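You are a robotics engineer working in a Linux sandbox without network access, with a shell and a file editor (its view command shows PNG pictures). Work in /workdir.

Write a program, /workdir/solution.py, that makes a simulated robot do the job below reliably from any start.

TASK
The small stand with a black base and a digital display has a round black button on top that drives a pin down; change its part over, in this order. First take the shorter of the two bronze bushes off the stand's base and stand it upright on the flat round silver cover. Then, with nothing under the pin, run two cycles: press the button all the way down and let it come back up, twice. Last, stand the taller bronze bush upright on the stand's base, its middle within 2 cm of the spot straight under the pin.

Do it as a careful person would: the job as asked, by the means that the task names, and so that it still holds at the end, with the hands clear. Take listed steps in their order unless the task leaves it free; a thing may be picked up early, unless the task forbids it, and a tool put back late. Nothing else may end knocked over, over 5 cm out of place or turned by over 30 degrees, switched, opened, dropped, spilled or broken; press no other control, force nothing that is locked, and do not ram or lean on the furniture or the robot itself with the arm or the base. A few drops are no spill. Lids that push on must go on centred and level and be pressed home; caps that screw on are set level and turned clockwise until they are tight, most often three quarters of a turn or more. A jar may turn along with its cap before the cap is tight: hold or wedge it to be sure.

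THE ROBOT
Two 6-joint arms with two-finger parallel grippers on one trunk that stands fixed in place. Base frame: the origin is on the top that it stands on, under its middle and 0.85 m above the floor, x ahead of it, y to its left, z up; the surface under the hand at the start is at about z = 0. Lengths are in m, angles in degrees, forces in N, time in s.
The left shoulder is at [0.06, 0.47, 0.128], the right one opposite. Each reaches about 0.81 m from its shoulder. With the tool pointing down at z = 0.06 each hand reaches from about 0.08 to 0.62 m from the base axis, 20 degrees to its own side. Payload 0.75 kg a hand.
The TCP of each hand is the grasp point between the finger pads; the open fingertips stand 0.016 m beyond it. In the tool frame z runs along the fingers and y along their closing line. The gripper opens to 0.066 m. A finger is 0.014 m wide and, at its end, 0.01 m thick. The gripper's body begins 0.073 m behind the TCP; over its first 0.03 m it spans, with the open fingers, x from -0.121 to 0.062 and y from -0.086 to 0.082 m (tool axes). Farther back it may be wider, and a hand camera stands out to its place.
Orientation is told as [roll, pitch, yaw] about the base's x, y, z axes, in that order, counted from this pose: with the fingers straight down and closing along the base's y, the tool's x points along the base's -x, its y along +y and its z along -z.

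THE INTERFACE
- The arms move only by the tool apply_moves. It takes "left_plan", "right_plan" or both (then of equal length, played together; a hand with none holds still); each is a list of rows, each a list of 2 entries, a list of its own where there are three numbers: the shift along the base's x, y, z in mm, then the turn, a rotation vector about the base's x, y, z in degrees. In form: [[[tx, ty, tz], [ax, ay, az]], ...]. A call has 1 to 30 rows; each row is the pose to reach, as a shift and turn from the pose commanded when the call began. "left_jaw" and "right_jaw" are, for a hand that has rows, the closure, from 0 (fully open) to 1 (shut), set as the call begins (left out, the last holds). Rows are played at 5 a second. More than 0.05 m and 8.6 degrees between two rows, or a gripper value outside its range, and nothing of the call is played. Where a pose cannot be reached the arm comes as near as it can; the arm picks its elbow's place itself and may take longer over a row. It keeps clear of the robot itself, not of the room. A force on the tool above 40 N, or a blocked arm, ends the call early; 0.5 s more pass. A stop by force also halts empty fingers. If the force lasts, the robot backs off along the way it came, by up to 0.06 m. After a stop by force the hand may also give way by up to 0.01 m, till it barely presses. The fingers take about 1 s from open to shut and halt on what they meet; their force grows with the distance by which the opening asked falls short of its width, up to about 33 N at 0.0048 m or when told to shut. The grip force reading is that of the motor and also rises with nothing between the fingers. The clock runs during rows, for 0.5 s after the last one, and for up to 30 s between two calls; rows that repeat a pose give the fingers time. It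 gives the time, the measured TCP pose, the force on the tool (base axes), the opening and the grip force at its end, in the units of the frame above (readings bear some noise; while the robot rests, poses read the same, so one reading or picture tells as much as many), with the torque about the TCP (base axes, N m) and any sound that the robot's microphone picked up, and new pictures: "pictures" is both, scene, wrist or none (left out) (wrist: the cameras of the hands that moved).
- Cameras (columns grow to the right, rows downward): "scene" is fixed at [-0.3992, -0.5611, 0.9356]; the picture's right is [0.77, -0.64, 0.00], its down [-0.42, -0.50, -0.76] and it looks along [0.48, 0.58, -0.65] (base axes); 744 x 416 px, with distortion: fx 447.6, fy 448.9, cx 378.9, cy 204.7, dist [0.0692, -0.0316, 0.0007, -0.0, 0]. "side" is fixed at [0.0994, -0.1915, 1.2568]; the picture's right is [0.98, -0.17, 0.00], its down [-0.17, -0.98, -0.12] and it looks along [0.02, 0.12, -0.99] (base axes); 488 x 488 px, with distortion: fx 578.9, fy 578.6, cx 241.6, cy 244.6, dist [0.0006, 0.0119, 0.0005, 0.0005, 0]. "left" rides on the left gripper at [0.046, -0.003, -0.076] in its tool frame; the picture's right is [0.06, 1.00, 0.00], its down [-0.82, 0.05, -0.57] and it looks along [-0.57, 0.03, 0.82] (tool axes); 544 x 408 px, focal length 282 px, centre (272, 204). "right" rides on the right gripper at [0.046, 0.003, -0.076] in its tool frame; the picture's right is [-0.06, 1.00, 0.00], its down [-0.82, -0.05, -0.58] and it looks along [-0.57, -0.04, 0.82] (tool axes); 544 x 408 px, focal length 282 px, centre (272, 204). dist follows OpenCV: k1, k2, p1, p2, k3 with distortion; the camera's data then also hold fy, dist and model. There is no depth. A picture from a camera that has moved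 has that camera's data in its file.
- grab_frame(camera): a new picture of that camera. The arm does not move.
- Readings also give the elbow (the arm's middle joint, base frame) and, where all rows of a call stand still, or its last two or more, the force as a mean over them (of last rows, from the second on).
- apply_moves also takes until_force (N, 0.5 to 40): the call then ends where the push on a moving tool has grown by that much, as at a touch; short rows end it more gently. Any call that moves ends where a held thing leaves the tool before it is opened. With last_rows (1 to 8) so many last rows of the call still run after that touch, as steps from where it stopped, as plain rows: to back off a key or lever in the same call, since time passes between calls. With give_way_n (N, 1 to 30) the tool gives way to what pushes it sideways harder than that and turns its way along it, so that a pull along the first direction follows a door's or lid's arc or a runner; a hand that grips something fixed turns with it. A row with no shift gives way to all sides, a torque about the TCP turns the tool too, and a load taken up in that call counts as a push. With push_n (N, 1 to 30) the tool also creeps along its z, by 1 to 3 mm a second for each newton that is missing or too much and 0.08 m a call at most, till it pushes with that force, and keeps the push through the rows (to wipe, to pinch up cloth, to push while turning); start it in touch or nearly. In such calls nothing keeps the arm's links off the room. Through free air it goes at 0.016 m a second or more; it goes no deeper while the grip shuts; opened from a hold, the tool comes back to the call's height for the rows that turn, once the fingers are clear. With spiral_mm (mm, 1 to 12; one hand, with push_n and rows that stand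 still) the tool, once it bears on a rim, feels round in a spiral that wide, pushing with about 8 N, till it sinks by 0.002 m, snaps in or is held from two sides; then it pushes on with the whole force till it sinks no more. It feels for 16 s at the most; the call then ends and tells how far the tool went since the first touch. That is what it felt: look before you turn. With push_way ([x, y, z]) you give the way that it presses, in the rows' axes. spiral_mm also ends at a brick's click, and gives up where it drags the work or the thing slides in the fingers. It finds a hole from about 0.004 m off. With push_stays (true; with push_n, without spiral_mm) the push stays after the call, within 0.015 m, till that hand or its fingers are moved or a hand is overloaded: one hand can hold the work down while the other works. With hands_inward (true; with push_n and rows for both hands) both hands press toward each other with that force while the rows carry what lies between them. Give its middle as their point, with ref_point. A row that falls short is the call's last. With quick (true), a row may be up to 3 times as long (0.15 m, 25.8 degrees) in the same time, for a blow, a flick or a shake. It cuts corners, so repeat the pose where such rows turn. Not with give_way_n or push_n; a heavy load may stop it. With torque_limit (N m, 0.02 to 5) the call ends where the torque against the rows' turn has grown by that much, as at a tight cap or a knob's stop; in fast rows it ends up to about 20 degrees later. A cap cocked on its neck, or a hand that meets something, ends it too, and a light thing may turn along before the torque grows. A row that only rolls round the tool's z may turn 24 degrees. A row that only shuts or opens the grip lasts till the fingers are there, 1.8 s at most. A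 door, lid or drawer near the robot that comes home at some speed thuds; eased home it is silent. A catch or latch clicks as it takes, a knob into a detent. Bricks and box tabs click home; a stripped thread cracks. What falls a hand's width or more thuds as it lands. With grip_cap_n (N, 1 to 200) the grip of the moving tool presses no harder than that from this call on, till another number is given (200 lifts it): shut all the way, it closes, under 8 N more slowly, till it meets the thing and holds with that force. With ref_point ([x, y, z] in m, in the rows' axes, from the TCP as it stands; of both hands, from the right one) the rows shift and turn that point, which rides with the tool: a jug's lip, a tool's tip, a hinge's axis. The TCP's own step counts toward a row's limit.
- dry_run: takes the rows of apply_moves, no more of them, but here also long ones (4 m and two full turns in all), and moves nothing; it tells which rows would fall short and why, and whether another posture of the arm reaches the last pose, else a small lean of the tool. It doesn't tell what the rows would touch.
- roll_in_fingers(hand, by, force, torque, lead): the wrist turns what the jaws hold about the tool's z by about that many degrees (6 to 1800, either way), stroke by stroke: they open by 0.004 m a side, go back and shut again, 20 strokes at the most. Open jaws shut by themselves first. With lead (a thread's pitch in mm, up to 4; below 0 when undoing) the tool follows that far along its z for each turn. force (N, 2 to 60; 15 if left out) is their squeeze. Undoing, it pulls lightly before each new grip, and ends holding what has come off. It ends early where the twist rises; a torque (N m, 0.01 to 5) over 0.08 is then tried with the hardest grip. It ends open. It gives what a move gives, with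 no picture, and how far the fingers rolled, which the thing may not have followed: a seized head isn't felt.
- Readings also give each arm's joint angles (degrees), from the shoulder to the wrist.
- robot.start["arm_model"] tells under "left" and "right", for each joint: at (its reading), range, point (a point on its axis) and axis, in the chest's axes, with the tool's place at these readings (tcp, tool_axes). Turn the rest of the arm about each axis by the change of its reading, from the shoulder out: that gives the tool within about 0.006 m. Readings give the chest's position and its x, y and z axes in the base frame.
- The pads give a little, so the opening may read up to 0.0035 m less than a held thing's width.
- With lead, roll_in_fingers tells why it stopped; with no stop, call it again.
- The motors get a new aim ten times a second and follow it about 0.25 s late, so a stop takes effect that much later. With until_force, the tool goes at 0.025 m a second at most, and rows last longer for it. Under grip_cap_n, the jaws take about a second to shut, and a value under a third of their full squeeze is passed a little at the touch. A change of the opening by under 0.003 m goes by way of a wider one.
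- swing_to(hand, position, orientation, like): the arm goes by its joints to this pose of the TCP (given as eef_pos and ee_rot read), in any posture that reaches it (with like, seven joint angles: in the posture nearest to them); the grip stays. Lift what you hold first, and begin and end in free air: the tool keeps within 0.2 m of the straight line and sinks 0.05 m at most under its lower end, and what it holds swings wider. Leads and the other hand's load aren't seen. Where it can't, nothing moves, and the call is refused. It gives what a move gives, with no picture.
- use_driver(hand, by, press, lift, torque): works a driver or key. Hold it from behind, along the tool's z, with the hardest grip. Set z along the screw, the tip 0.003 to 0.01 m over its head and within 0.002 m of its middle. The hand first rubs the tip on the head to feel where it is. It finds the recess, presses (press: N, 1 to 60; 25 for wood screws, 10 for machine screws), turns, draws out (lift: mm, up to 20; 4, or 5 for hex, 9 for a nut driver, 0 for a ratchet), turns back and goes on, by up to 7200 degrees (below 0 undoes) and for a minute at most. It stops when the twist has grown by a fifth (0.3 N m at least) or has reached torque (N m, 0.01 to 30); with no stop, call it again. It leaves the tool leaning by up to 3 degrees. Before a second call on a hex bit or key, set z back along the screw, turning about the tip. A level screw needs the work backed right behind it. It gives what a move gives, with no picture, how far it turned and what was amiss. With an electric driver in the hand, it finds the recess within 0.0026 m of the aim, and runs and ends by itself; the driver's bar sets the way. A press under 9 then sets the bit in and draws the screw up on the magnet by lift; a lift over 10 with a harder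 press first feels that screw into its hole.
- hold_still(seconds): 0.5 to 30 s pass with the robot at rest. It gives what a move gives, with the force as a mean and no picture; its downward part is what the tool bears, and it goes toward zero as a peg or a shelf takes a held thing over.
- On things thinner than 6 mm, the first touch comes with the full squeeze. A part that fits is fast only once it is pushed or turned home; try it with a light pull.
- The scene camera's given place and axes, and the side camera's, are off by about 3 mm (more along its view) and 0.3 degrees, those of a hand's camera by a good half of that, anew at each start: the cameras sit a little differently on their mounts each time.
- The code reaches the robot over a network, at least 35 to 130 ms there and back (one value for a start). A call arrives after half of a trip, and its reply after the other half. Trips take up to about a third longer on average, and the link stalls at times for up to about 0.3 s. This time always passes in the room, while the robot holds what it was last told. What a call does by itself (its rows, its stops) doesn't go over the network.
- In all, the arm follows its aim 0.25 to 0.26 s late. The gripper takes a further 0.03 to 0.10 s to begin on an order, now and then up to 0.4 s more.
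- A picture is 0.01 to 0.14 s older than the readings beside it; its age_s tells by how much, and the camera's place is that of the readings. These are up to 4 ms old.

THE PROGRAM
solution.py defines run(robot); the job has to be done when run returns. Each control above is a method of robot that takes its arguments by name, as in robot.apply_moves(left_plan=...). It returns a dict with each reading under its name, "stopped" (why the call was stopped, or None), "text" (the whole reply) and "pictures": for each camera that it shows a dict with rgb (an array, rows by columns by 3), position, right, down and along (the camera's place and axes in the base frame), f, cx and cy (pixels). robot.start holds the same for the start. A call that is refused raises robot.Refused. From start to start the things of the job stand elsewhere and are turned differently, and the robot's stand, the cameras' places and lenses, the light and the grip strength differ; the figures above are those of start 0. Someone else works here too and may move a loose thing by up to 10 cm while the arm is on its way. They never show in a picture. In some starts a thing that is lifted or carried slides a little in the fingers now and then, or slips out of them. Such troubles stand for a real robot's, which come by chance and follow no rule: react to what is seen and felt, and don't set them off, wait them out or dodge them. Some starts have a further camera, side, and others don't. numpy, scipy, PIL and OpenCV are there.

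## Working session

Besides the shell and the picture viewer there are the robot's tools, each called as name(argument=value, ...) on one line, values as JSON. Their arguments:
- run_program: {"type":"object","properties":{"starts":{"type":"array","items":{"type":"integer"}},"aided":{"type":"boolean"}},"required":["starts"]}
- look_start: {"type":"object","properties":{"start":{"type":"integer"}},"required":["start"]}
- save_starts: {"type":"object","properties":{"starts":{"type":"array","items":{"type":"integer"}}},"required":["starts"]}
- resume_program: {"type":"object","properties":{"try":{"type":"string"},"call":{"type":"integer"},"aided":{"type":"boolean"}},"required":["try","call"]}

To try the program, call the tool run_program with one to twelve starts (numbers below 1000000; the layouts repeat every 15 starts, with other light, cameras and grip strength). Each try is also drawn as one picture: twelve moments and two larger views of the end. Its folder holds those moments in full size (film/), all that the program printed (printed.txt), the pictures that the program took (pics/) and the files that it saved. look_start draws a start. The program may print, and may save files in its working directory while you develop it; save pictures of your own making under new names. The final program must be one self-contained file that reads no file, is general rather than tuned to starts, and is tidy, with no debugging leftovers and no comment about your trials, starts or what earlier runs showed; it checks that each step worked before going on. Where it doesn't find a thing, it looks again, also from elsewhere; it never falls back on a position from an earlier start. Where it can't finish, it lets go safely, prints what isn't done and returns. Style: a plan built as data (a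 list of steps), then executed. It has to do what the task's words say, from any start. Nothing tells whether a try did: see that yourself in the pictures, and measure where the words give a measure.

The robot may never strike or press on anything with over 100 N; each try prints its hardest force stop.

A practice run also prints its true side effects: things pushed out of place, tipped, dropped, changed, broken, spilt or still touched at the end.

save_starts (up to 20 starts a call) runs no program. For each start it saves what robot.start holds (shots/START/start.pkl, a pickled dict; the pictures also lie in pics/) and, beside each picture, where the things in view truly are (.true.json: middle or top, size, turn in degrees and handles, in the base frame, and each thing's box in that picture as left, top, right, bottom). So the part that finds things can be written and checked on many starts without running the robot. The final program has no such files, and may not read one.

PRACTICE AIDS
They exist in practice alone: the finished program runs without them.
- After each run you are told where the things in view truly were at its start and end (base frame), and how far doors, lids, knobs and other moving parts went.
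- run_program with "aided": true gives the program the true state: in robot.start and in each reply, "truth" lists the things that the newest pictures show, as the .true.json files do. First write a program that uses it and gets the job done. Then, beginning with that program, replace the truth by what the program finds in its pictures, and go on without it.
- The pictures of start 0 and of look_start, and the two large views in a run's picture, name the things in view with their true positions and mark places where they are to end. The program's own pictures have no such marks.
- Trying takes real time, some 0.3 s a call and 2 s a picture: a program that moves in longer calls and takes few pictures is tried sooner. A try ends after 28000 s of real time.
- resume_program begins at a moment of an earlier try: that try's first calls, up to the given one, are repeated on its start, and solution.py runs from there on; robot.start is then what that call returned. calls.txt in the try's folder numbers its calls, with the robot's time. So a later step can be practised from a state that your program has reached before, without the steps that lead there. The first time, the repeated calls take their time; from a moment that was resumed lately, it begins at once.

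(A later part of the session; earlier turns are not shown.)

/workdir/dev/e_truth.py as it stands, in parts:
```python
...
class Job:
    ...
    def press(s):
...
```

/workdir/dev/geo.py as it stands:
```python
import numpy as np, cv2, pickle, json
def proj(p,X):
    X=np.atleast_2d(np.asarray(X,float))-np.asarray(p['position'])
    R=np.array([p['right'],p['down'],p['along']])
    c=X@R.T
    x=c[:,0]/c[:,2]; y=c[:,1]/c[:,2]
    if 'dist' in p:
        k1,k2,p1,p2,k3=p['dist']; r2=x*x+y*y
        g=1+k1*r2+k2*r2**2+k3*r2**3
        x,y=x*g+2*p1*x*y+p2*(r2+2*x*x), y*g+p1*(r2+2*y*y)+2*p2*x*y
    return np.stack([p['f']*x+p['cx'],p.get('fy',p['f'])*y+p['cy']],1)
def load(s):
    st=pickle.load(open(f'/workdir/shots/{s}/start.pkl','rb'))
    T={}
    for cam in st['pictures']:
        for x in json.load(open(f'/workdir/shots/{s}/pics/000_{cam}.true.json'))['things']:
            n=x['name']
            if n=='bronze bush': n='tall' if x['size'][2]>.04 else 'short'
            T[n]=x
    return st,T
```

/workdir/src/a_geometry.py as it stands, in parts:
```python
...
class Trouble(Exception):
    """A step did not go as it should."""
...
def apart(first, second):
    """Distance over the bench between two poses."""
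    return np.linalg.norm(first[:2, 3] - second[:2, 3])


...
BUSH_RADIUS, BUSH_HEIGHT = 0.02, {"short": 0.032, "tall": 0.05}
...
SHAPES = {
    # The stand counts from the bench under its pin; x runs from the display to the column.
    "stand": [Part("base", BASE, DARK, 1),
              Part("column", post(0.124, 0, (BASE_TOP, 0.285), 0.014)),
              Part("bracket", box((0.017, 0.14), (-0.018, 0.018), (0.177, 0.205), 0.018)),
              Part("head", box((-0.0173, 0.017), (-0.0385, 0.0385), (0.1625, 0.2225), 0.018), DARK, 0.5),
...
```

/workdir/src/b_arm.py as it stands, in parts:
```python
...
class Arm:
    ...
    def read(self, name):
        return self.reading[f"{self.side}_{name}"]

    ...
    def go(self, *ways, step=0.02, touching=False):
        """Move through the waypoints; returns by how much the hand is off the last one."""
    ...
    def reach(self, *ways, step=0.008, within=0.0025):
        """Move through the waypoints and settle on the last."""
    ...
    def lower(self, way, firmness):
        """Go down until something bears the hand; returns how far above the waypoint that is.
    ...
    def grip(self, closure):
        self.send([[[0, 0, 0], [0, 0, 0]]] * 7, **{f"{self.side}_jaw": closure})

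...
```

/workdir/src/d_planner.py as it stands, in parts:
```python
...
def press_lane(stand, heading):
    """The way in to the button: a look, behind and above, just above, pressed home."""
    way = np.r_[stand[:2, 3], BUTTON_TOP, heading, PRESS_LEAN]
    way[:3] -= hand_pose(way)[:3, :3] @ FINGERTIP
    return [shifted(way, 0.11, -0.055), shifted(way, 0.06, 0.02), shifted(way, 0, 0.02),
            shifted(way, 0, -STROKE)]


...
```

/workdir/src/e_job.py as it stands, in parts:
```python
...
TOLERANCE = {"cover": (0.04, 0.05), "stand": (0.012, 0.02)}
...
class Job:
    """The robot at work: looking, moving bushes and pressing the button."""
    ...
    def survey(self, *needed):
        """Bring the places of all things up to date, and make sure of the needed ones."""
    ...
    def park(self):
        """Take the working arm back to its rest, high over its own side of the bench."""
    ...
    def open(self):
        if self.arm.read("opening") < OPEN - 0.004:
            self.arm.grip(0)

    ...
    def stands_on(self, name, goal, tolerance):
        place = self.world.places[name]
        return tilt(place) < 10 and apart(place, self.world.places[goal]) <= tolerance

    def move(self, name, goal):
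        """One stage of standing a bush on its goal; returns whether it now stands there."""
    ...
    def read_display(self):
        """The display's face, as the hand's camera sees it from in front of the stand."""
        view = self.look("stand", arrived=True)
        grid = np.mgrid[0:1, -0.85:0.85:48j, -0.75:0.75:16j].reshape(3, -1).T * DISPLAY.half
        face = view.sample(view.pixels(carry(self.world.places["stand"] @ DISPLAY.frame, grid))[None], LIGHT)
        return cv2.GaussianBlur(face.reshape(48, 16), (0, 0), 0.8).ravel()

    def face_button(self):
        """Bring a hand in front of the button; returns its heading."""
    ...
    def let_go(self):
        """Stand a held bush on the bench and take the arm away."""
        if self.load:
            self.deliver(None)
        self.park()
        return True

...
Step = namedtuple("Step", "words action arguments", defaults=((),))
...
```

```bash
cd /workdir; cat src/d_planner.py src/e_job.py
```

```text
# ------------------------------------------------------------------ planning

# The first lean passes under the stand's head, yet keeps the hand's camera off the bench.
LEANS = (63, 55, 45, 30, 10, -35)
PRESS_LEAN = 50
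GRIP_HEIGHT = {"short": 0.021, "tall": 0.031}    # of the TCP over the bush's foot
FINGERTIP = np.array([0.006, 0, 0.016])          # the edge of the shut fingers that presses
OPEN, LIFT = 0.066, 0.009


def open_lane(way):
    """The way in with open fingers: a far look, a near look, there."""
    along = np.r_[hand_pose(way)[:3, 2], 0, 0]
    return [shifted(way - 0.115 * along, lean=-10 * (way[4] > 40)), way - 0.06 * along, way]


def loaded_lane(way):
    """The way in with a bush: a far look, a near look, just above."""
    share = np.sin(np.radians(way[4])) / np.sin(np.radians(LEANS[0]))
    return [shifted(way, 0.11 * share, 0.11 - 0.078 * abs(share)),
            shifted(way, 0.055 * share, 0.055 - 0.038 * abs(share)), shifted(way, 0, LIFT)]


def press_lane(stand, heading):
    """The way in to the button: a look, behind and above, just above, pressed home."""
    way = np.r_[stand[:2, 3], BUTTON_TOP, heading, PRESS_LEAN]
    way[:3] -= hand_pose(way)[:3, :3] @ FINGERTIP
    return [shifted(way, 0.11, -0.055), shifted(way, 0.06, 0.02), shifted(way, 0, 0.02),
            shifted(way, 0, -STROKE)]


def planned_hold(name, lean):
    """The pose in the tool frame of a bush that is upright at this lean."""
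    height = max(GRIP_HEIGHT[name], 0.011 + FINGERTIP[2] * np.cos(np.radians(lean)))
    return np.linalg.inv(hand_pose([0, 0, height - BUSH_HEIGHT[name] / 2, 0, lean]))


def holding_way(frame, hold, heading, lean):
    """The waypoint at which a bush, so held, has its middle at that of the frame."""
    way = np.r_[frame[:3, 3], heading, lean]
    way[:3] -= hand_pose(way)[:3, :3] @ hold[:3, 3]
    return way


def grasp_ways(frame, hold, lean):
    """The ways to hold a bush in this pose so that it is upright once the hand has this lean."""
    if tilt(frame) < 45:
        return [holding_way(frame, hold, heading, lean) for heading in range(-180, 180, 10)]
    axis = np.degrees(np.arctan2(frame[1, 2], frame[0, 2]))
    return [holding_way(frame, hold, wrap(axis + end), lean - np.copysign(90, lean)) for end in (0, 180)]


def load_spheres(name, hold):
    """Spheres along the rims of a held bush."""
    ring = (BUSH_RADIUS - 0.004) * turn(2, np.arange(0, 360, 45))[..., 0]
    rims = np.vstack([ring + [0, 0, end * (BUSH_HEIGHT[name] / 2 - 0.007)] for end in (-1, 1)])
    return np.c_[carry(hold, rims), np.full(len(rims), 0.003)]


def clearance(arm, ways, solids, load=None):
    """The least share of its margin that a path leaves to any solid or joint limit, up to 1."""
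    joints = arm.solve(densify(ways))
    least = min(arm.ease(joints), 1.0)
    if least > 0:
        centres, radii = arm.spheres(joints, OPEN if load is None else 2 * BUSH_RADIUS, load)
        least = min(least, *((s.distance(centres) - radii).min() / s.margin for s in solids))
    return least


def routes(arm, start, end, solids, load=None):
    """Passable routes between two waypoints: roomy and direct ones first, then tight ones."""
    wanted = 0.9 * min(clearance(arm, [way], solids, load) for way in (start, end))
    random, tight = np.random.default_rng(0), []
    for boldness in np.linspace(0, 1, 240):
        change = wrap(end[3] - start[3])
        if abs(change) > 90 and random.random() < min(boldness * 4, 0.5):
            change -= np.copysign(360, change)
        goal = np.r_[end[:3], start[3] + change, end[4]]
        shares = np.sort(random.random(2))[:, None] * [1, 1, 1, 1, 1]
        strays = random.normal(size=(2, 5)) * [0.1, 0.1, 0.16, 50, 25 * (load is None)] * boldness ** 0.5
        strays[:, 2] = np.abs(strays[:, 2])
        ways = [*(start + shares * (goal - start) + strays), goal]
        room = clearance(arm, [start, *ways], solids, load)
        if room >= max(wanted, 0.05):
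            yield ways
        elif room >= 0.5:
            tight.append((room, ways))
    yield from (ways for _, ways in sorted(tight, key=lambda entry: -entry[0]))


Grip = namedtuple("Grip", "arm lean")
Site = namedtuple("Site", "merit room way")
Leg = namedtuple("Leg", "merit grip pick put target")


class Planner:
    """Chooses the arm, the lean and the headings with which to move one bush."""

    def __init__(self, name, solids, failures):
        self.name, self.solids, self.failures, self.known = name, solids, failures, {}

    def room(self, arm, way, hold):
        room = clearance(arm, open_lane(way), self.solids)
        return room if room <= 0 else min(
            room, clearance(arm, loaded_lane(way), self.solids, load_spheres(self.name, hold)))

    def sites(self, grip, frame):
        """The ways in which a grip can take or leave the bush at a pose, best first."""
        key = (id(grip.arm), grip.lean, frame.tobytes())
            hold, found = planned_hold(self.name, grip.lean), []
            for way in grasp_ways(frame, hold, grip.lean):
                room = self.room(grip.arm, way, hold)
                if room > 0:
                    failed = sum(np.all(np.abs(way - other) < [0.02, 0.02, 0.02, 15, 5]) for other in self.failures)
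                    ease = min(grip.arm.ease(grip.arm.solve([way])), 2)
                    found.append(Site(room + 0.05 * ease - abs(way[3]) / 600 - 0.25 * failed, room, way))
            self.known[key] = sorted(found, key=lambda site: -site.merit)

    def roomy(self, grip, frame, need):
        return [site for site in self.sites(grip, frame) if site.room >= need]

    def direct(self, grips, start, targets, need):
        """Legs from the start to one of the targets, best first; with no start the bush is held."""
        legs = []
        for grip in grips:
            picks = [Site(1, 1, None)] if start is None else self.roomy(grip, start, need)[:3]
            for index, target in enumerate(targets if picks else []):
                puts = self.roomy(grip, target, need)[:3]
                cost = 0.15 * (index > 0) + 0.1 * grip.arm.parked + 0.1 * (grip.arm.bend > 0) + 0.1 * (grip.lean < 20)
                legs += [Leg(min(pick.merit, put.merit) + 0.1 * (pick.merit + put.merit) - cost,
                             grip, pick.way, put.way, target) for pick in picks for put in puts]
                if puts and puts[0].room > 0.8:
                    break
            if any(leg.merit > 0.95 for leg in legs):
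                break
        return sorted(legs, key=lambda leg: -leg.merit)

    def legs(self, grips, start, targets, onward_grips, stopovers):
        """Legs toward the targets: direct ones, else to a stopover from which another grip goes on."""
        for need in (0.5, 0.3):
            yield from self.direct(grips, start, targets, need)[:6]
            onward = [grip for grip in onward_grips if any(self.roomy(grip, target, need) for target in targets)]
            for stopover in stopovers:
                if not targets or any(self.roomy(grip, stopover, 0.8) for grip in onward):
                    yield from self.direct(grips, start, [stopover], need)[:2]


# ----------------------------------------------------------------------- job

# How far from the middle of its goal a bush may stand: just after it is set down, and at the end.
TOLERANCE = {"cover": (0.04, 0.05), "stand": (0.012, 0.02)}
Load = namedtuple("Load", "name grip hold")


class Job:
    """The robot at work: looking, moving bushes and pressing the button."""

    def __init__(self, robot):
        self.robot, self.world = robot, World()
        self.arms = [Arm(robot, side) for side in ("right", "left")]
        self.cameras = {name: None for name in ("scene", "side") if name in robot.start["pictures"]}
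        self.arm = None          # the one that is out of its rest
        self.load = None         # the bush that it holds
        self.aim = None          # the grasp or release under way
        self.failures = []       # those that went wrong
        self.placed = {}         # bushes that the hand's camera saw standing on their goals
        self.display = None      # how the display reads with the button up

    # looking

    def picture(self, camera):
        return self.robot.grab_frame(camera=camera)["pictures"][camera]

    def fixed_view(self, camera):
        view = View(self.picture(camera), self.arms)
        if self.cameras[camera] is None:
            mast = fit(view, MAST, pose(), EXACT, FIXED_CAMERA_DOUBT, count=300, blur=4)
            self.cameras[camera] = mast.correction if mast.score > 0.45 and mast.seen > 0.5 else pose()
        view.correct(self.cameras[camera])
        if self.load:
            view.blot_out((self.arm.pose() @ self.load.hold)[None, :3, 3], [0.035])
        return view

    def lookouts(self):
        """Views from elsewhere: the fixed ones with the arms out of the way, then the hands' own."""
        self.park()
        yield [self.fixed_view(camera) for camera in self.cameras]
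        for posture, arm in itertools.product(Arm.LOOKOUTS, self.arms):
            self.unpark(arm, 1)
            arm.swing(posture[None])
            view = View(self.picture(arm.side), self.arms, arm)
            mast = fit(view, MAST, pose(), EXACT, UNKNOWN_HAND)
            if mast.score > 0.5 and mast.seen > 0.5:
                view.correct(mast.correction)
            yield [view]

    def survey(self, *needed):
        """Bring the places of all things up to date, and make sure of the needed ones."""
        world, elsewhere = self.world, self.lookouts()
        names = [name for name in SHAPES if not (self.load and name == self.load.name)]
        views = [self.fixed_view(camera) for camera in self.cameras]
        while views:
            for name in names:
                if name == "stand" or "stand" in world.places:
                    world.locate(name, views)
            if "stand" in world.places and not world.neighbours:
                world.note_neighbours(views)
            names = [name for name in names if name in world.lost]
            views = next(elsewhere, None) if world.lost & set(needed) and not self.load else None
        if world.lost & set(needed):
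            raise Trouble("cannot see the " + " or the ".join(sorted(world.lost & set(needed))))

    def measure_load(self, view):
        """See how the bush lies in the fingers; returns how far it has slid since the last look."""
        name, _, hold = self.load
        found = fit(view, SHAPES[name], self.arm.pose() @ hold, [0.003, 0.003, 0.007, 3, 3, 0], count=600, blur=10)
        if found.score < 0.4:
            return 0.0
        self.load = self.load._replace(hold=np.linalg.inv(self.arm.pose()) @ found.frame)
        return np.linalg.norm(self.load.hold[:3, 3] - hold[:3, 3])

    def look(self, name, arrived=False):
        """Measure the hand, its load and the named thing by the hand's camera.

        Returns the view, or raises if the thing is not there. Just arrived, the hand is in more
        doubt, and the stand, wherever it shows, tells most about it.
        """
        arm, world = self.arm, self.world
        view = View(self.picture(arm.side), self.arms, arm)
        doubt = (MOVED_HAND if arm.calibrated else UNKNOWN_HAND) if arrived else STEADY_HAND
        held = []
        if self.load:
            self.measure_load(view)
            held = [SHAPES[self.load.name][0].solid.moved(arm.pose() @ self.load.hold)]
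        if arrived or name == "stand":
            stand = fit(view, SHAPES["stand"], world.places["stand"], EXACT, doubt, world.solids(["stand"]) + held)
            if stand.score > 0.6 and stand.seen > 0.2:
                view.correct(stand.correction)
                arm.calibrated, doubt = True, STEADY_HAND
            elif name == "stand" and (arrived or stand.score < 0.3):
                raise Trouble("the stand is not where it was")
        if name in (None, "stand"):
            return view
        blockers, place = world.solids([name]) + held, world.places[name]
        spin = 8 * (tilt(place) > 45)
        found = fit(view, SHAPES[name], place, level_doubt(0.009 if arrived else 0.004, spin), doubt, blockers, 800, 10)
        if name in BUSH_HEIGHT and arrived and found.score < 0.72:
            facing = np.degrees(np.arctan2(*(view.frame[:2, 3] - place[:2, 3])[::-1]))
            poses = [world.rested(name, place[:3, 3], axis) for axis in (None, *(facing + np.arange(-68, 90, 45)))]
            found = max([found] + [fit(view, SHAPES[name], frame, level_doubt(0.016, 15 * (tilt(frame) > 45)),
                                       doubt, blockers, 800, 10) for frame in poses], key=lambda f: f.score)
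        if found.score >= (0.55 if name in BUSH_HEIGHT else 0.45) and found.seen > 0.2:
            view.correct(found.correction)
            world.places[name] = found.frame
        elif name in BUSH_HEIGHT:
            world.lost.add(name)
            raise Trouble(f"the {name} bush is not where it was")
        else:
            self.survey(name)
            if apart(world.places[name], place) > 0.01:
                raise Trouble(f"the {name} has moved")
        return view

    # getting about

    def obstacles(self, *without):
        feet = [post(*arm.shoulder[:2], height, radius) for arm in self.arms
                for height, radius in (((0, 0.02), 0.11), ((0, 0.075), 0.065))]
        return [BENCH, *feet, *self.world.neighbours, *self.world.solids(without)]

    def load_spheres(self):
        return load_spheres(self.load.name, self.load.hold) if self.load else None

    def travel(self, *lane):
        """Go to the first waypoint of a lane, if the robot can follow all of it; else return False."""
        arm = self.arm
        for ways in itertools.islice(routes(arm, arm.way(), lane[0], self.obstacles(), self.load_spheres()), 4):
            turns = ways[-1] - lane[0]
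            if arm.may_go(ways + [way + turns for way in lane[1:]]):
                arm.go(*ways)
                return True
        return False

    def park(self):
        """Take the working arm back to its rest, high over its own side of the bench."""
        arm = self.arm
        if arm:
            if not self.travel(waypoint(arm.forward(arm.hub())[2])):
                raise Trouble(f"the {arm.side} arm finds no way back")
            arm.swing(Arm.REST)
            arm.parked, self.arm = True, None

    def unpark(self, planned, bend):
        arm = next(arm for arm in self.arms if arm.side == planned.side)
        if arm is not self.arm or arm.bend != bend:
            self.park()
            self.arm, arm.parked = arm, False
            arm.swing(Arm.REST)
            if bend < 0:
                arm.swing(Arm.READY)

    def open(self):
        if self.arm.read("opening") < OPEN - 0.004:
            self.arm.grip(0)

    def recover(self):
        """After trouble: note a bush that has slipped out, and draw the hand into free air."""
        arm = self.arm
        if self.aim is not None:
            self.failures.append(self.aim)
        self.aim = None
        if not arm:
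            return
        arm.send([[[0, 0, 0], [0, 0, 0]]])
        if self.load and not arm.holds():
            self.world.places[self.load.name] = self.world.rested(self.load.name, arm.pose()[:3, 3])
            self.world.lost.add(self.load.name)
            self.load = None
        if not self.load:
            self.open()
        start, solids, load = arm.way(), self.obstacles(), self.load_spheres()
        ends = [shifted(start, back, up) for back in (0.06, 0.09, 0.03, 0) for up in (0.04, 0.02, 0.07, 0.005)]
        rooms = [sum(clearance(arm, [start + share * (end - start), end], solids, load) for share in (0.2, 0.5, 1))
                 for end in ends]
        if clearance(arm, [start], solids, load) < 0.8:
            arm.go(ends[int(np.argmax(rooms))], step=0.01)

    # moving a bush

    def targets(self, name, goal):
        """Poses in which a bush would stand on its goal, the middle first."""
        if goal is None or goal in self.world.lost:
            return []
        offsets = [np.zeros(3), *(0.025 * turn(2, np.arange(0, 360, 60))[..., 0] if goal == "cover" else [])]
        return [self.world.rested(name, self.world.places[goal][:3, 3] + offset) for offset in offsets]

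    def stopovers(self, name, origin, targets):
        """Poses on the open bench where a bush may wait for a new grip, the nearest first."""
        stand = self.world.places["stand"]
        grid = np.mgrid[0.04:stand[0, 3] - 0.09:0.04, -0.32:0.33:0.04, 0.03:0.04].reshape(3, -1).T
        free = np.min([solid.distance(grid) for solid in self.obstacles(name)[1:]], 0) > 0.045
        frames = [self.world.rested(name, point) for point in grid[free] if self.world.support(point) == 0]
        return sorted(frames, key=lambda frame: sum(apart(frame, end) for end in [origin, *targets[:1]]))[:24]

    def legs(self, name, goal):
        """Ways to bring a bush to its goal, or nearer to it."""
        arms = [arm.imagined(bend) for bend in (-1, 1) for arm in sorted(self.arms, key=lambda arm: arm.parked)]
        grips = [Grip(arm, lean) for lean in LEANS for arm in arms]
        start, targets = None if self.load else self.world.places[name], self.targets(name, goal)
        stopovers = self.stopovers(name, self.arm.pose() if self.load else start, targets)
        planner = Planner(name, self.obstacles(name), self.failures)
        return planner.legs([self.load.grip] if self.load else grips, start, targets, grips, stopovers)

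    def fetch(self, name, goal):
        """Go to a bush with a grip that will serve to bring it on, and pick it up."""
        for leg in itertools.islice(self.legs(name, goal), 12):
            arm, hold = leg.grip.arm, planned_hold(name, leg.grip.lean)
            onward = routes(arm, loaded_lane(leg.pick)[0], loaded_lane(leg.put)[0],
                            self.obstacles(name), load_spheres(name, hold))
            if next(onward, None):
                self.unpark(arm, arm.bend)
                self.open()
                if self.travel(*open_lane(leg.pick)):
                    return self.pick(name, Grip(self.arm, leg.grip.lean), leg.pick)
        raise Trouble(f"there is no way to take the {name} bush")

    def pick(self, name, grip, way):
        arm, world, hold = self.arm, self.world, planned_hold(name, grip.lean)

        def aim():
            ways = grasp_ways(world.places[name], hold, grip.lean)
            self.aim = min(ways, key=lambda other: abs(wrap(other[3] - way[3])))
            if abs(self.aim[4] - way[4]) > 1 or np.linalg.norm(self.aim[:3] - way[:3]) > 0.035:
                raise Trouble(f"the {name} bush lies otherwise than planned")
            return self.aim

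        self.look(name, arrived=True)
        if Planner(name, self.obstacles(name), []).room(arm, aim(), hold) < 0.2:
            raise Trouble(f"there is no room to take the {name} bush this way")
        for stage in (1, 2):
            arm.reach(open_lane(aim())[stage])
            self.look(name)
        if np.linalg.norm(aim()[:3] - arm.pose()[:3, 3]) > 0.0035:
            arm.reach(self.aim)
        self.placed.pop(name, None)
        for regrips_left in (2, 1, 0):
            arm.grip(1)
            if not arm.holds():
                raise Trouble(f"the fingers did not close on the {name} bush")
            self.load, place = Load(name, grip, hold), world.places.pop(name)
            arm.go(shifted(self.aim, 0, LIFT + 0.002), step=0.004)
            if self.measure_load(View(self.picture(arm.side), self.arms, arm)) < 0.007 or not regrips_left:
                break
            print(f"the {name} bush slid in the fingers; gripping it anew")
            self.set_down(place, *self.aim[3:])
            self.look(name)
            arm.reach(aim())
        arm.go(*loaded_lane(self.aim)[1::-1], step=0.012)
        self.aim = None

    def set_down(self, target, heading, lean):
        """Lower the held bush from just above its target until it stands, and let go."""
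        name, _, hold = self.load
        if abs(self.arm.lower(holding_way(target, hold, heading, lean), 0.0035)) > 0.014:
            raise Trouble(f"the {name} bush did not come to rest where it should")
        self.world.places[name] = target
        self.load = None
        self.arm.grip(0)

    def deliver(self, goal):
        """Carry the held bush to its goal, or to a stopover, and stand it there."""
        name, grip, hold = self.load
        for leg in itertools.islice(self.legs(name, goal), 12):
            if self.travel(*loaded_lane(holding_way(leg.target, hold, *leg.put[3:]))):
                final = any(np.allclose(leg.target, target) for target in self.targets(name, goal))
                return self.put(goal if final else None, leg.target, leg.put)
        raise Trouble(f"there is no way to set the {name} bush down")

    def put(self, goal, target, way):
        arm, world, name = self.arm, self.world, self.load.name
        self.aim, planned = way, world.places.get(goal)
        for stage in (1, 2):
            self.look(goal, arrived=stage == 1)
            if goal and apart(world.places[goal], planned) > 0.03:
                raise Trouble(f"the {goal} has moved")
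            spot = world.rested(name, target[:3, 3] + (world.places[goal] - planned)[:3, 3]) if goal else target
            arm.reach(loaded_lane(holding_way(spot, self.load.hold, *way[3:]))[stage])
        self.look(None)
        self.set_down(spot, *way[3:])
        arm.go(*open_lane(np.r_[arm.way()[:3], way[3:]])[1::-1], step=0.012)
        self.aim = None
        self.look(name, arrived=True)
        if goal:
            self.look(goal)
            if not self.stands_on(name, goal, TOLERANCE[goal][0]):
                raise Trouble(f"the {name} bush does not stand where it should")
            self.placed[name] = goal

    def stands_on(self, name, goal, tolerance):
        place = self.world.places[name]
        return tilt(place) < 10 and apart(place, self.world.places[goal]) <= tolerance

    def move(self, name, goal):
        """One stage of standing a bush on its goal; returns whether it now stands there."""
        if self.load:
            self.survey()
            self.deliver(goal)
        else:
            self.survey(*SHAPES if not self.world.places else (name, goal))
            self.fetch(name, goal)
        return self.placed.get(name) == goal

    # pressing the button

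    def read_display(self):
        """The display's face, as the hand's camera sees it from in front of the stand."""
        view = self.look("stand", arrived=True)
        grid = np.mgrid[0:1, -0.85:0.85:48j, -0.75:0.75:16j].reshape(3, -1).T * DISPLAY.half
        face = view.sample(view.pixels(carry(self.world.places["stand"] @ DISPLAY.frame, grid))[None], LIGHT)
        return cv2.GaussianBlur(face.reshape(48, 16), (0, 0), 0.8).ravel()

    def face_button(self):
        """Bring a hand in front of the button; returns its heading."""
        stand, solids, options = self.world.places["stand"], self.obstacles("pin", "button"), []
        for arm, heading in itertools.product([arm.imagined(-1) for arm in self.arms], range(-40, 41, 10)):
            room = clearance(arm, press_lane(stand, heading), solids)
            if room > 0.3:
                options.append((room - abs(heading) / 200 - 0.3 * arm.parked, arm, heading))
        for _, arm, heading in sorted(options, key=lambda option: -option[0])[:6]:
            self.unpark(arm, -1)
            self.open()
            if self.travel(*press_lane(stand, heading)):
                return heading
        raise Trouble("there is no way to the button")

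    def cycle(self):
        """Press the button down to its stop, and see that it comes back up."""
        self.survey("stand", "short", "tall")
        stand = self.world.places["stand"]
        for name in BUSH_HEIGHT:
            if apart(self.world.places[name], stand) < 0.055:
                raise Trouble(f"the {name} bush is under the pin")
        away, behind, above, pressed = press_lane(stand, self.face_button())
        arm, before = self.arm, self.read_display()
        arm.grip(1)
        arm.go(behind)
        arm.reach(above)
        try:
            stop = arm.lower(pressed, 0.006)
        finally:
            arm.go(above, step=0.012)
            arm.go(behind, away)
        self.open()
        if abs(stop) > 0.009:
            raise Trouble(f"the finger came to rest {stop:+.3f} m from the button's stop")
        for _ in range(3):
            if np.corrcoef(before, self.read_display())[0, 1] > 0.75:
                return True
            self.robot.hold_still(seconds=1.5)
        raise Trouble("the display does not show that the button came back up")

    # ending

    def finish(self):
        """With the hands clear, see that both bushes stand where they were put."""
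        for name, goal in list(self.placed.items()) + ([(self.load.name, GOALS[self.load.name])] if self.load else []):
            pass
        self.park()
        self.survey()
        return True

    def let_go(self):
        """Stand a held bush on the bench and take the arm away."""
        if self.load:
            self.deliver(None)
        self.park()
        return True

    def attempt(self, action, *arguments, troubles=6):
        """Repeat an action until it tells that it is done, recovering from trouble on the way."""
        for _ in range(4 * troubles):
            try:
                if action(self, *arguments):
                    return True
            except (Trouble, self.robot.Refused) as trouble:
                print("Trouble:", trouble)
                troubles -= 1
                try:
                    self.recover()
                except (Trouble, self.robot.Refused) as trouble:
                    print("Trouble:", trouble)
                if not troubles:
                    break
        return False


Step = namedtuple("Step", "words action arguments", defaults=((),))
PLAN = [
    Step("stand the shorter bush on the cover", Job.move, ("short", "cover")),
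    Step("run the first cycle", Job.cycle),
    Step("run the second cycle", Job.cycle),
    Step("stand the taller bush under the pin", Job.move, ("tall", "stand")),
    Step("clear the hands and check both bushes", Job.finish),
]


def run(robot):
    job = Job(robot)
    for index, step in enumerate(PLAN):
        if not job.attempt(step.action, *step.arguments):
            job.attempt(Job.let_go, troubles=3)
            print("Not done:", "; ".join(step.words for step in PLAN[index:]))
            return
        print("Done:", step.words)
```

```bash
cd /workdir; cat dev/vis.py dev/t_survey.py dev/logmont.py; cat dev/e_truth.py | head -120; ls runs/010_start4 runs/010_start4/pics | head -60
```

```text
import sys,pickle,types,time,glob,os; sys.path.insert(0,'dev')
exec(''.join(open(f'src/{f}.py').read() for f in('a_geometry','b_arm','c_vision','c_world','d_planner','e_job')))
from geo import load
np.set_printoptions(suppress=True,linewidth=200,precision=3)
_st=load(0)[0]
def arms_for(read,st=None):
    rb=types.SimpleNamespace(start=st or _st); A=[Arm(rb,x) for x in('right','left')]
    for a in A: a.reading=read
    return A
def draw(im,view,name,frame,blockers=[],col=(0,0,255),k=1,E=np.eye(4)):
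    cam=view.camera(E); pts,out,tone,w,_=view.outline(SHAPES[name],frame,blockers,cam,5)
    if len(pts):
        px=view.pixels(carry(frame,pts),cam)
        for p,s in zip(px,view.shows(px)):
            if s: cv2.circle(im,(int((p[0]+.5)*k*16-8),int((p[1]+.5)*k*16-8)),16,col,-1,cv2.LINE_AA,4)
def canvas(pic,view,k=1):
    im=pic['rgb'][...,::-1].copy(); c,_=cv2.findContours(1-view.free,cv2.RETR_LIST,cv2.CHAIN_APPROX_NONE); cv2.drawContours(im,c,-1,(255,255,0),1)
    return cv2.resize(im,None,fx=k,fy=k,interpolation=cv2.INTER_LINEAR)
def sheet(ims,cols,out='/tmp/m.png',sc=1):
    h=max(i.shape[0] for i in ims); w=max(i.shape[1] for i in ims)
    ims=[cv2.copyMakeBorder(i,0,h-i.shape[0],0,w-i.shape[1],0) for i in ims]
    while len(ims)%cols: ims.append(ims[0]*0)
    im=np.vstack([np.hstack(ims[i:i+cols]) for i in range(0,len(ims),cols)])
    cv2.imwrite(out,cv2.resize(im,None,fx=sc,fy=sc,interpolation=cv2.INTER_AREA))
def step_of(E): return np.r_[E[:3,3]*1000,Rotation.from_matrix(E[:3,:3]).as_rotvec(degrees=True)]
exec(open('dev/vis.py').read())
cams=sys.argv[1].split(','); ring=[.325,.225,.325,.325,.425,.325,.425,.475,.425,.225,.375,.325,.425,.325,.225]
for s in eval(sys.argv[2]):
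    st,T=load(s); st['pictures']={c:st['pictures'][c] for c in cams}; t=time.time()
    rb=types.SimpleNamespace(start=st,grab_frame=lambda camera:st); j=Job(rb); j.survey(); t1=time.time()-t; P=dict(j.world.places); L=set(j.world.lost); j.survey(); t2=time.time()-t-t1
    tr=dict(stand=T['gauge table']['top'],cover=T['bearing cover']['centre'],short=T['short']['centre'],tall=T['tall']['centre'])
    n=j.world.neighbours[0]
    print('%2d'%s,*['%s %3.0f %3.0f |'%(k[:2],*((P[k][:2,3]-tr[k][:2])*1000)) if k in P else k+' LOST |' for k in tr],'yaw %.1f'%step_of(P['stand'])[5],'edge %3.0f'%((n.frame[1,3]-n.half[1]-(ring[s%15]-.238-.036))*1000),j.world.lost-L or '',[k for k in P if apart(P[k],j.world.places[k])>.001] or '','%.1f %.1f'%(t1,t2))
import sys,pickle,cv2,numpy as np
# usage: logmont.py run out cols scale [tag filter...]
run,out,cols,sc=sys.argv[1],sys.argv[2],int(sys.argv[3]),float(sys.argv[4]); f=sys.argv[5:]
L=[e for e in pickle.load(open(f'runs/{run}/log.pkl','rb')) if e['cam'] in('left','right') and (not f or any(x in e['tag'] for x in f))]
ims=[]
for e in L:
    im=cv2.resize(np.ascontiguousarray(e['pic']['rgb'][::-1,::-1,::-1]),None,fx=sc,fy=sc,interpolation=cv2.INTER_AREA); cv2.putText(im,e['tag'],(3,14),0,.5,(0,0,255),2); ims.append(im)
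while len(ims)%cols: ims.append(ims[0]*0)
cv2.imwrite(out,np.vstack([np.hstack(ims[i:i+cols]) for i in range(0,len(ims),cols)]))

import pickle
class Job:
    def __init__(s,robot):
        s.robot=robot; s.arms=[Arm(robot,x) for x in('right','left')]; s.log=[]; s.w={}; s.see(robot.start)
    def see(s,r):
        for t in r.get('truth',[]):
            n=t['name']
            if n=='bronze bush': s.w['tall' if max(t['size'])>.045 else 'short']=pose(t['centre'])
            if n=='bearing cover': s.w['cover']=pose([*t['centre'][:2],0])
            if n=='gauge table': s.w['stand']=pose([*t['top'][:2],0])
            if n=='metal ring': s.cy=min(getattr(s,'cy',9),t['centre'][1]-.238)
    def solids(s,skip=()):
        cy=s.cy; S=s.w['stand']
        f=[BENCH,*MAST,box((.18,.575),(cy-.036,cy+.07),(0,.09)),box((.19,.59),(cy+.06,1),(0,.08)),box((.24,.54),(cy+.09,1),(0,.21)),box((.185,.57),(-1,S[1,3]-.2),(0,.062))]
        for a in s.arms: f+=[post(*a.shoulder[:2],(0,.02),.11),post(*a.shoulder[:2],(0,.075),.065)]
        f+=[p.moved(S) for k,p in stand_parts().items() if k not in skip]+[COVER.moved(s.w['cover'])]
        return f+[bush_solid(n).moved(s.w[n]) for n in('short','tall') if n not in skip]
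    def look(s,a,tag,cams=None):
        for c in cams or [a.side]:
            r=s.robot.grab_frame(camera=c); s.see(r)
            s.log.append(dict(tag=tag,cam=c,side=a.side,pic=r['pictures'][c],truth=r.get('truth'),w=dict(s.w),read={k:v for k,v in a.reading.items() if k not in('pictures','text','truth')}))
        print('look',tag,np.round(waypoint(a.pose()),3),a.read('opening'),{k:np.round(v[:3,3],3).tolist() for k,v in s.w.items()})
    def travel(s,a,end,skip=(),opening=OPEN,load=None):
        a.unpark()
        for ways in routes(a,waypoint(a.pose()),end,s.solids(skip),opening,load):
            if a.may_go(ways):
                m=a.go(*ways); print('travel',len(ways),np.round(m*1000,1)); return
            print('refused')
        raise Trouble('no route')
    def reach(s,a,*ways):
        t=a.reading['time_s']; a.reach(*ways); print('reach',np.round((a.pose()[:3,3]-ways[-1][:3])*1000,1),round(a.reading['time_s']-t,1))
    def move(s,name,goal,z):
        best=None; P=s.w[name][:3,3]; G=s.w[goal][:3,3]
        for a in s.arms:
            hs=lambda st:range(-40,41,5) if st else range(-180,180,10)
            A=ranked(a,[lane(np.array([*P[:2],P[2]-BUSH_HEIGHT[name]/2+GRIP_HEIGHT[name],h,LEAN])) for h in hs(name=='short')],s.solids([name]),0)
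            B=ranked(a,[lane(np.array([*G[:2],z+GRIP_HEIGHT[name],h,LEAN])) for h in hs(name=='tall')],s.solids([name]),0)
            if A and B and (best is None or min(A[0][0],B[0][0])>best[0]+.05): best=(min(A[0][0],B[0][0]),a,A[0][1],B[0][1])
        if best is None: raise Trouble('no plan')
        m,a,A,B=best; print('plan',m,a.side,A[-1],B[-1])
        for o in s.arms:
            if o is not a and not o.parked: s.travel(o,o.ready_way()); o.park()
        a.unpark()
        a.grip(0); s.travel(a,A[0]); s.look(a,name+'_pick_far',[a.side,'scene','side'])
        if np.linalg.norm(s.w[name][:3,3]-P)>.004: print('MOVED'); return s.move(name,goal,z)
        s.reach(a,A[1]); s.look(a,name+'_pick_near')
        s.reach(a,A[2],A[3]); a.grip(1); s.look(a,name+'_held')
        s.reach(a,A[2],A[1]); s.look(a,name+'_out'); a.go(A[0])
        load=load_spheres(name,np.linalg.inv(hand_pose(A[3]))@pose(P))
        s.travel(a,B[0],[name],.04,load); s.look(a,name+'_put_far',[a.side,'scene','side'])
        B=lane(np.r_[s.w[goal][:2,3],B[3][2:]])
        s.reach(a,B[1]); s.look(a,name+'_put_near'); s.reach(a,B[2]); s.look(a,name+'_put_over')
        for d in (0,.003,.006):
            m=a.go(shifted(B[3],0,-d),step=.004,touching=True); print('down',d,np.round(m*1000,1),a.read('ft_force'))
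        a.grip(0); s.look(a,name+'_released'); s.reach(a,B[2],B[1]); a.go(B[0]); s.look(a,name+'_done',[a.side,'scene','side'])
    def press(s):
        r=[(ranked(a,[press_lane(s.w['stand'],h) for h in range(-60,61,10)],s.solids(['pin','button']),0,0),a) for a in s.arms]
        r=[(x[0][0]+.2*(not a.parked),x[0][1],a) for x,a in r if x]; m,L,a=max(r,key=lambda t:t[0]); print('press',m,a.side,L[-1])
        s.travel(a,L[0]); s.look(a,'press_look'); a.grip(1); a.go(L[1]); s.reach(a,L[2]); s.look(a,'press_over')
        for k in range(2):
            for d in ((.02,0,-.02,-.04,-.06,-.065,-.07,-.075,-.08) if k==0 else (-.08,)):
                m=a.go(shifted(L[3],0,STROKE+d),step=.008,touching=True); print('press',d,np.round(m*1000,1),a.read('ft_force'))
                if d in(-.04,-.08): s.look(a,'pressed')
            s.reach(a,L[2]); s.look(a,'press_up')
        a.go(L[1],L[0]); a.grip(0); s.look(a,'press_done')
def run(robot):
    j=Job(robot)
    try:
        j.move('short','cover',COVER_TOP); j.press(); j.move('tall','stand',BASE_TOP)
    except Trouble as e: print('TROUBLE',e)
    finally: pickle.dump(j.log,open('log.pkl','wb'))
runs/010_start4:
calls.txt
film
film.png
log.pkl
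pics
printed.txt
solution.py

runs/010_start4/pics:
000_left.json
000_left.png
000_right.json
000_right.png
000_scene.json
000_scene.png
000_side.json
000_side.png
008_right.json
008_right.png
009_scene.json
009_scene.png
010_side.json
010_side.png
012_right.json
012_right.png
020_right.json
020_right.png
022_right.json
022_right.png
027_right.json
027_right.png
028_scene.json
028_scene.png
029_side.json
029_side.png
031_right.json
031_right.png
033_right.json
033_right.png
040_right.json
040_right.png
043_right.json
043_right.png
044_scene.json
044_scene.png
045_side.json
045_side.png
048_right.json
048_right.png
054_right.json
054_right.png
060_right.json
060_right.png
067_right.json
067_right.png
070_right.json
070_right.png
072_right.json
072_right.png
```

View /workdir/start0/pics/000_scene.png

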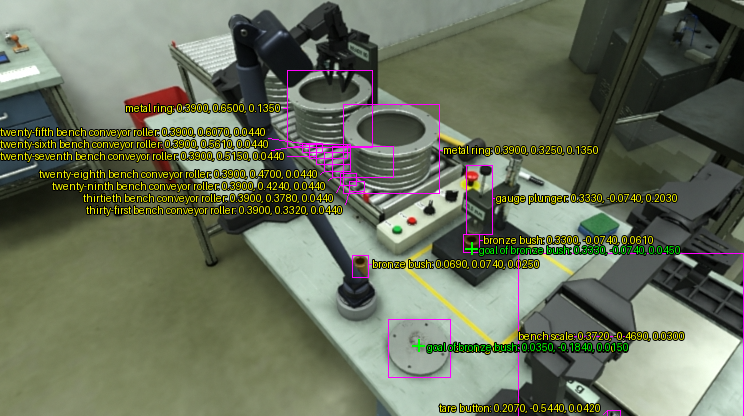

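View /workdir/start0/pics/000_side.png

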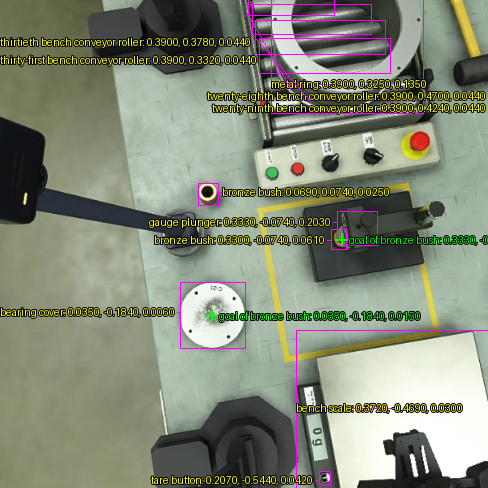

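```bash
cd /workdir; python3 - <<'EOF'
import re
p='src/e_job.py'; s=open(p).read()
s=s.replace('''        self.placed = {}         # bushes that the hand's camera saw standing on their goals
        self.display = None      # how the display reads with the button up
''','''        self.placed = set()      # bushes that the hand's camera saw standing on their goals
        self.display = None      # how the display reads with the button up
        self.presses = 0         # those that reached the button's stop
''')
s=s.replace("self.placed.pop(name, None)","self.placed.discard(name)")
s=s.replace("self.placed[name] = goal","self.placed.add(name)")
s=s.replace("return self.placed.get(name) == goal","return name in self.placed")
a=s.index("    def cycle(self):"); b=s.index("    def let_go(self):")
s=s[:a]+'''    def press(self, lane):
        """From in front of the button, press it down to its stop and come back."""
        arm, (away, behind, above, pressed) = self.arm, lane
        arm.grip(1)
        arm.go(behind)
        arm.reach(above)
        try:
            stop = arm.lower(pressed, 0.006)
            if abs(stop) > 0.009:
                raise Trouble(f"the finger came to rest {stop:+.3f} m from the button's stop")
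            self.presses += 1
        finally:
            arm.go(above, step=0.012)
            arm.go(behind, away)
        self.open()

    def cycle(self, number):
        """With nothing under the pin, press the button and see that it comes back up."""
        self.survey("stand", *BUSH_HEIGHT)
        stand = self.world.places["stand"]
        for name in BUSH_HEIGHT:
            if apart(self.world.places[name], stand) < 0.055:
                raise Trouble(f"the {name} bush is under the pin")
        lane = press_lane(stand, self.face_button())
        if self.presses < number:
            self.display = self.read_display()
            self.press(lane)
        for _ in range(3):
            if np.corrcoef(self.display, self.read_display())[0, 1] > 0.75:
                return True
            self.robot.hold_still(seconds=1.5)
        raise Trouble("the display does not show that the button came back up")

    # ending

    def finish(self, goals):
        """With the hands clear, see that the bushes stand on their goals, and put back one that doesn't."""
        for name, goal in goals.items():
            if name not in self.placed:
                self.move(name, goal)
                return False
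        self.park()
        self.survey(*SHAPES)
        self.placed = {name for name, goal in goals.items() if self.stands_on(name, goal, TOLERANCE[goal][1])}
        return len(self.placed) == len(goals)

'''+s[b:]
s=s.replace('''    Step("run the first cycle", Job.cycle),
    Step("run the second cycle", Job.cycle),''','''    Step("run the first cycle", Job.cycle, (1,)),
    Step("run the second cycle", Job.cycle, (2,)),''')
s=s.replace('''Job.finish),''','''Job.finish, ({"short": "cover", "tall": "stand"},)),''')
s=s.replace('''"words action arguments", defaults=((),))''','''"words action arguments")''')
open(p,'w').write(s)
EOF
cat dev/geo.py; cat runs/010_start4/calls.txt | head -20; cat runs/010_start4/printed.txt | head -70
```

```text
import numpy as np, cv2, pickle, json
def proj(p,X):
    X=np.atleast_2d(np.asarray(X,float))-np.asarray(p['position'])
    R=np.array([p['right'],p['down'],p['along']])
    c=X@R.T
    x=c[:,0]/c[:,2]; y=c[:,1]/c[:,2]
    if 'dist' in p:
        k1,k2,p1,p2,k3=p['dist']; r2=x*x+y*y
        g=1+k1*r2+k2*r2**2+k3*r2**3
        x,y=x*g+2*p1*x*y+p2*(r2+2*x*x), y*g+p1*(r2+2*y*y)+2*p2*x*y
    return np.stack([p['f']*x+p['cx'],p.get('fy',p['f'])*y+p['cy']],1)
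def load(s):
    st=pickle.load(open(f'/workdir/shots/{s}/start.pkl','rb'))
    T={}
    for cam in st['pictures']:
        for x in json.load(open(f'/workdir/shots/{s}/pics/000_{cam}.true.json'))['things']:
            n=x['name']
            if n=='bronze bush': n='tall' if x['size'][2]>.04 else 'short'
            T[n]=x
    return st,T
1 1.5 s swing_to
2 5.8 s swing_to
3 7.7 s apply_moves
4 7.8 s dry_run
5 11.8 s apply_moves
6 11.8 s grab_frame
7 11.9 s grab_frame
8 12.0 s grab_frame
9 14.4 s apply_moves
10 14.4 s grab_frame
11 17.1 s apply_moves
12 18.1 s apply_moves
13 19.0 s apply_moves
14 20.0 s apply_moves
15 22.3 s apply_moves
16 22.4 s grab_frame
17 24.9 s apply_moves
18 25.0 s grab_frame
19 26.6 s apply_moves
20 26.7 s dry_run
plan 1.0075788930617824 right [ 0.33  -0.115  0.066  0.    63.   ] [ 1.62e-01 -2.06e-01  3.30e-02  0.00e+00  6.30e+01]
travel 2 [0.5 0.  1.1]
look short_pick_far [ 0.23  -0.115  0.122 -0.5   53.201] 0.0658 {'short': [0.33, -0.115, 0.061], 'cover': [0.162, -0.206, 0.0], 'tall': [0.091, -0.074, 0.025], 'stand': [0.333, -0.115, 0.0]}
reach [ 0.   1.  -1.2] 2.6
look short_pick_near [ 0.275 -0.114  0.077  0.233 63.   ] 0.0658 {'short': [0.33, -0.115, 0.061], 'cover': [0.162, -0.206, 0.0], 'tall': [0.091, -0.074, 0.025], 'stand': [0.333, -0.115, 0.0]}
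reach [-1.1  0.4 -1.6] 5.6
look short_held [ 3.28e-01 -1.16e-01  6.30e-02  1.10e-02  6.28e+01] 0.0394 {'short': [0.33, -0.113, 0.061], 'cover': [0.162, -0.206, 0.0], 'tall': [0.091, -0.074, 0.025], 'stand': [0.333, -0.115, 0.0]}
reach [-0.4 -0.1  1.4] 2.6
look short_out [ 2.7500e-01 -1.1500e-01  7.9000e-02 -5.6000e-02  6.3001e+01] 0.0394 {'short': [0.276, -0.112, 0.077], 'cover': [0.162, -0.206, 0.0], 'tall': [0.091, -0.074, 0.025], 'stand': [0.333, -0.115, 0.0]}
travel 2 [ 1.1 -0.6  0.6]
look short_put_far [ 0.063 -0.207  0.089 -0.12  53.5  ] 0.0394 {'short': [0.065, -0.204, 0.085], 'cover': [0.162, -0.206, 0.0], 'tall': [0.091, -0.074, 0.025], 'stand': [0.333, -0.115, 0.0]}
reach [0.2 1.  1.1] 2.6
look short_put_near [ 1.07e-01 -2.05e-01  4.60e-02  1.78e-01  6.28e+01] 0.0394 {'short': [0.11, -0.201, 0.044], 'cover': [0.162, -0.206, 0.0], 'tall': [0.091, -0.074, 0.025], 'stand': [0.333, -0.115, 0.0]}
reach [0.7 0.1 0. ] 2.2
look short_put_over [ 1.63e-01 -2.06e-01  4.10e-02 -1.11e-01  6.31e+01] 0.0394 {'short': [0.165, -0.202, 0.039], 'cover': [0.162, -0.206, 0.0], 'tall': [0.091, -0.074, 0.025], 'stand': [0.333, -0.115, 0.0]}
down 0 [ 0.6 -0.8  0.1] [-0.6, 2.2, 3.9]
down 0.003 [ 0.5 -1.1  0.6] [-0.5, 4.3, 2.3]
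down 0.006 [ 0.5 -0.8  3.2] [-1.6, -0.6, 12.5]
look short_released [ 1.6200e-01 -2.0700e-01  3.0000e-02  3.1900e-01  6.3105e+01] 0.0659 {'short': [0.165, -0.203, 0.028], 'cover': [0.162, -0.206, 0.0], 'tall': [0.091, -0.074, 0.025], 'stand': [0.333, -0.115, 0.0]}
reach [-0.9  0.3  0. ] 2.6
look short_done [ 6.10e-02 -2.07e-01  8.80e-02 -2.00e-02  5.29e+01] 0.0659 {'short': [0.165, -0.203, 0.028], 'cover': [0.162, -0.206, 0.0], 'tall': [0.091, -0.074, 0.025], 'stand': [0.333, -0.115, 0.0]}
press 1.325 right [ 0.32472763 -0.11645864  0.25388087 10.         50.        ]
travel 2 [ 1.6 -0.4  0.9]
look press_look [ 0.228 -0.134  0.28   9.924 49.7  ] 0.0659 {'short': [0.165, -0.203, 0.028], 'cover': [0.162, -0.206, 0.0], 'tall': [0.091, -0.074, 0.025], 'stand': [0.333, -0.115, 0.0]}
reach [ 0.5  0.4 -0.3] 3.3
look press_over [ 0.325 -0.116  0.344 10.    49.9  ] 0.0 {'short': [0.165, -0.203, 0.028], 'cover': [0.162, -0.206, 0.0], 'tall': [0.091, -0.074, 0.025], 'stand': [0.333, -0.115, 0.0]}
press 0.02 [0.6 0.5 0. ] [-5.0, -11.0, -7.5]
press 0 [ 0.9 -1.8  3.6] [4.6, 14.0, 8.2]
press -0.02 [ 0.6 -2.2  5.2] [4.6, 14.2, 8.0]
press -0.04 [ 0.5 -2.5  5.6] [3.7, 13.4, 7.4]
look pressed [ 0.325 -0.119  0.29   9.942 50.703] 0.0 {'short': [0.165, -0.203, 0.028], 'cover': [0.162, -0.206, 0.0], 'tall': [0.091, -0.074, 0.025], 'stand': [0.333, -0.115, 0.0]}
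press -0.06 [ 1.4 -1.5  4.9] [-0.5, 2.2, 9.0]
press -0.065 [ 1.4 -0.9  5.7] [-1.7, 2.1, 10.4]
press -0.07 [ 1.7 -0.5  5.3] [0.4, 2.2, 10.4]
press -0.075 [ 1.8 -0.8  4.8] [-1.1, 2.1, 9.4]
press -0.08 [ 2.4 -0.7  7.5] [-0.8, 4.1, 12.0]
look pressed [ 0.327 -0.117  0.251  9.956 51.3  ] 0.0 {'short': [0.165, -0.203, 0.028], 'cover': [0.162, -0.206, 0.0], 'tall': [0.091, -0.074, 0.025], 'stand': [0.333, -0.115, 0.0]}
reach [0.7 0.2 0.5] 3.5
look press_up [ 0.325 -0.116  0.344 10.124 49.9  ] 0.0 {'short': [0.165, -0.203, 0.028], 'cover': [0.162, -0.206, 0.0], 'tall': [0.091, -0.074, 0.025], 'stand': [0.333, -0.115, 0.0]}
press -0.08 [ 3.1 -1.4  7.6] [1.7, 5.7, 13.8]
look pressed [ 0.328 -0.118  0.252  9.613 51.401] 0.0 {'short': [0.165, -0.203, 0.028], 'cover': [0.162, -0.206, 0.0], 'tall': [0.091, -0.074, 0.025], 'stand': [0.333, -0.115, 0.0]}
reach [ 0.4 -0.4 -0.5] 3.4
look press_up [ 0.325 -0.117  0.343  9.823 50.   ] 0.0 {'short': [0.165, -0.203, 0.028], 'cover': [0.162, -0.206, 0.0], 'tall': [0.091, -0.074, 0.025], 'stand': [0.333, -0.115, 0.0]}
look press_done [ 0.224 -0.134  0.28  10.087 50.701] 0.066 {'short': [0.165, -0.203, 0.028], 'cover': [0.162, -0.206, 0.0], 'tall': [0.091, -0.074, 0.025], 'stand': [0.333, -0.115, 0.0]}
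plan 0.9481682340866701 right [ 9.1e-02 -7.4e-02  3.2e-02  6.0e+01  6.3e+01] [ 0.333 -0.115  0.077  0.    63.   ]
travel 2 [1.5 0.8 0.7]
look tall_pick_far [ 4.2000e-02 -1.6000e-01  8.8000e-02  5.9879e+01  5.2600e+01] 0.066 {'short': [0.165, -0.203, 0.028], 'cover': [0.162, -0.206, 0.0], 'tall': [0.091, -0.074, 0.025], 'stand': [0.333, -0.115, 0.0]}
reach [-1.   0.4 -0.4] 2.6
look tall_pick_near [ 6.2000e-02 -1.2100e-01  4.4000e-02  6.0257e+01  6.3101e+01] 0.066 {'short': [0.165, -0.203, 0.028], 'cover': [0.162, -0.206, 0.0], 'tall': [0.091, -0.074, 0.025], 'stand': [0.333, -0.115, 0.0]}
reach [1.2 0.6 0.1] 2.4
look tall_held [ 9.3000e-02 -7.3000e-02  3.2000e-02  5.9575e+01  6.3202e+01] 0.0391 {'short': [0.165, -0.203, 0.028], 'cover': [0.162, -0.206, 0.0], 'tall': [0.086, -0.07, 0.025], 'stand': [0.333, -0.115, 0.0]}
reach [ 1.1 -0.2  0.2] 3.6
look tall_out [ 6.5000e-02 -1.2200e-01  4.4000e-02  5.9956e+01  6.2801e+01] 0.0391 {'short': [0.165, -0.203, 0.028], 'cover': [0.162, -0.206, 0.0], 'tall': [0.058, -0.12, 0.038], 'stand': [0.333, -0.115, 0.0]}
travel 2 [-1.   0.1 -1.1]
look tall_put_far [ 0.232 -0.115  0.131 -0.138 52.904] 0.0391 {'short': [0.165, -0.203, 0.028], 'cover': [0.162, -0.206, 0.0], 'tall': [0.227, -0.114, 0.125], 'stand': [0.333, -0.115, 0.0]}
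reach [-0.5  1.1  0.8] 2.6
look tall_put_near [ 0.278 -0.114  0.09  -0.065 63.102] 0.0391 {'short': [0.165, -0.203, 0.028], 'cover': [0.162, -0.206, 0.0], 'tall': [0.273, -0.111, 0.085], 'stand': [0.333, -0.115, 0.0]}
reach [ 1.  -1.1 -0.3] 2.2
look tall_put_over [ 0.334 -0.116  0.085  0.1   63.1  ] 0.0391 {'short': [0.165, -0.203, 0.028], 'cover': [0.162, -0.206, 0.0], 'tall': [0.33, -0.113, 0.08], 'stand': [0.333, -0.115, 0.0]}
down 0 [-0.8  1.3  0.8] [-1.9, -6.8, 1.8]
down 0.003 [-1.1  2.3  1. ] [-1.9, -8.3, 1.5]
down 0.006 [-0.6  3.3  3.9] [-2.8, -9.3, 4.4]
look tall_released [ 0.332 -0.112  0.075  0.281 63.105] 0.066 {'short': [0.165, -0.203, 0.028], 'cover': [0.162, -0.206, 0.0], 'tall': [0.329, -0.108, 0.07], 'stand': [0.333, -0.115, 0.0]}
reach [ 0.9 -0.8 -1.4] 3.6
look tall_done [ 0.233 -0.114  0.133  0.54  53.   ] 0.066 {'short': [0.165, -0.203, 0.028], 'cover': [0.162, -0.206, 0.0], 'tall': [0.329, -0.108, 0.07], 'stand': [0.333, -0.115, 0.0]}
```

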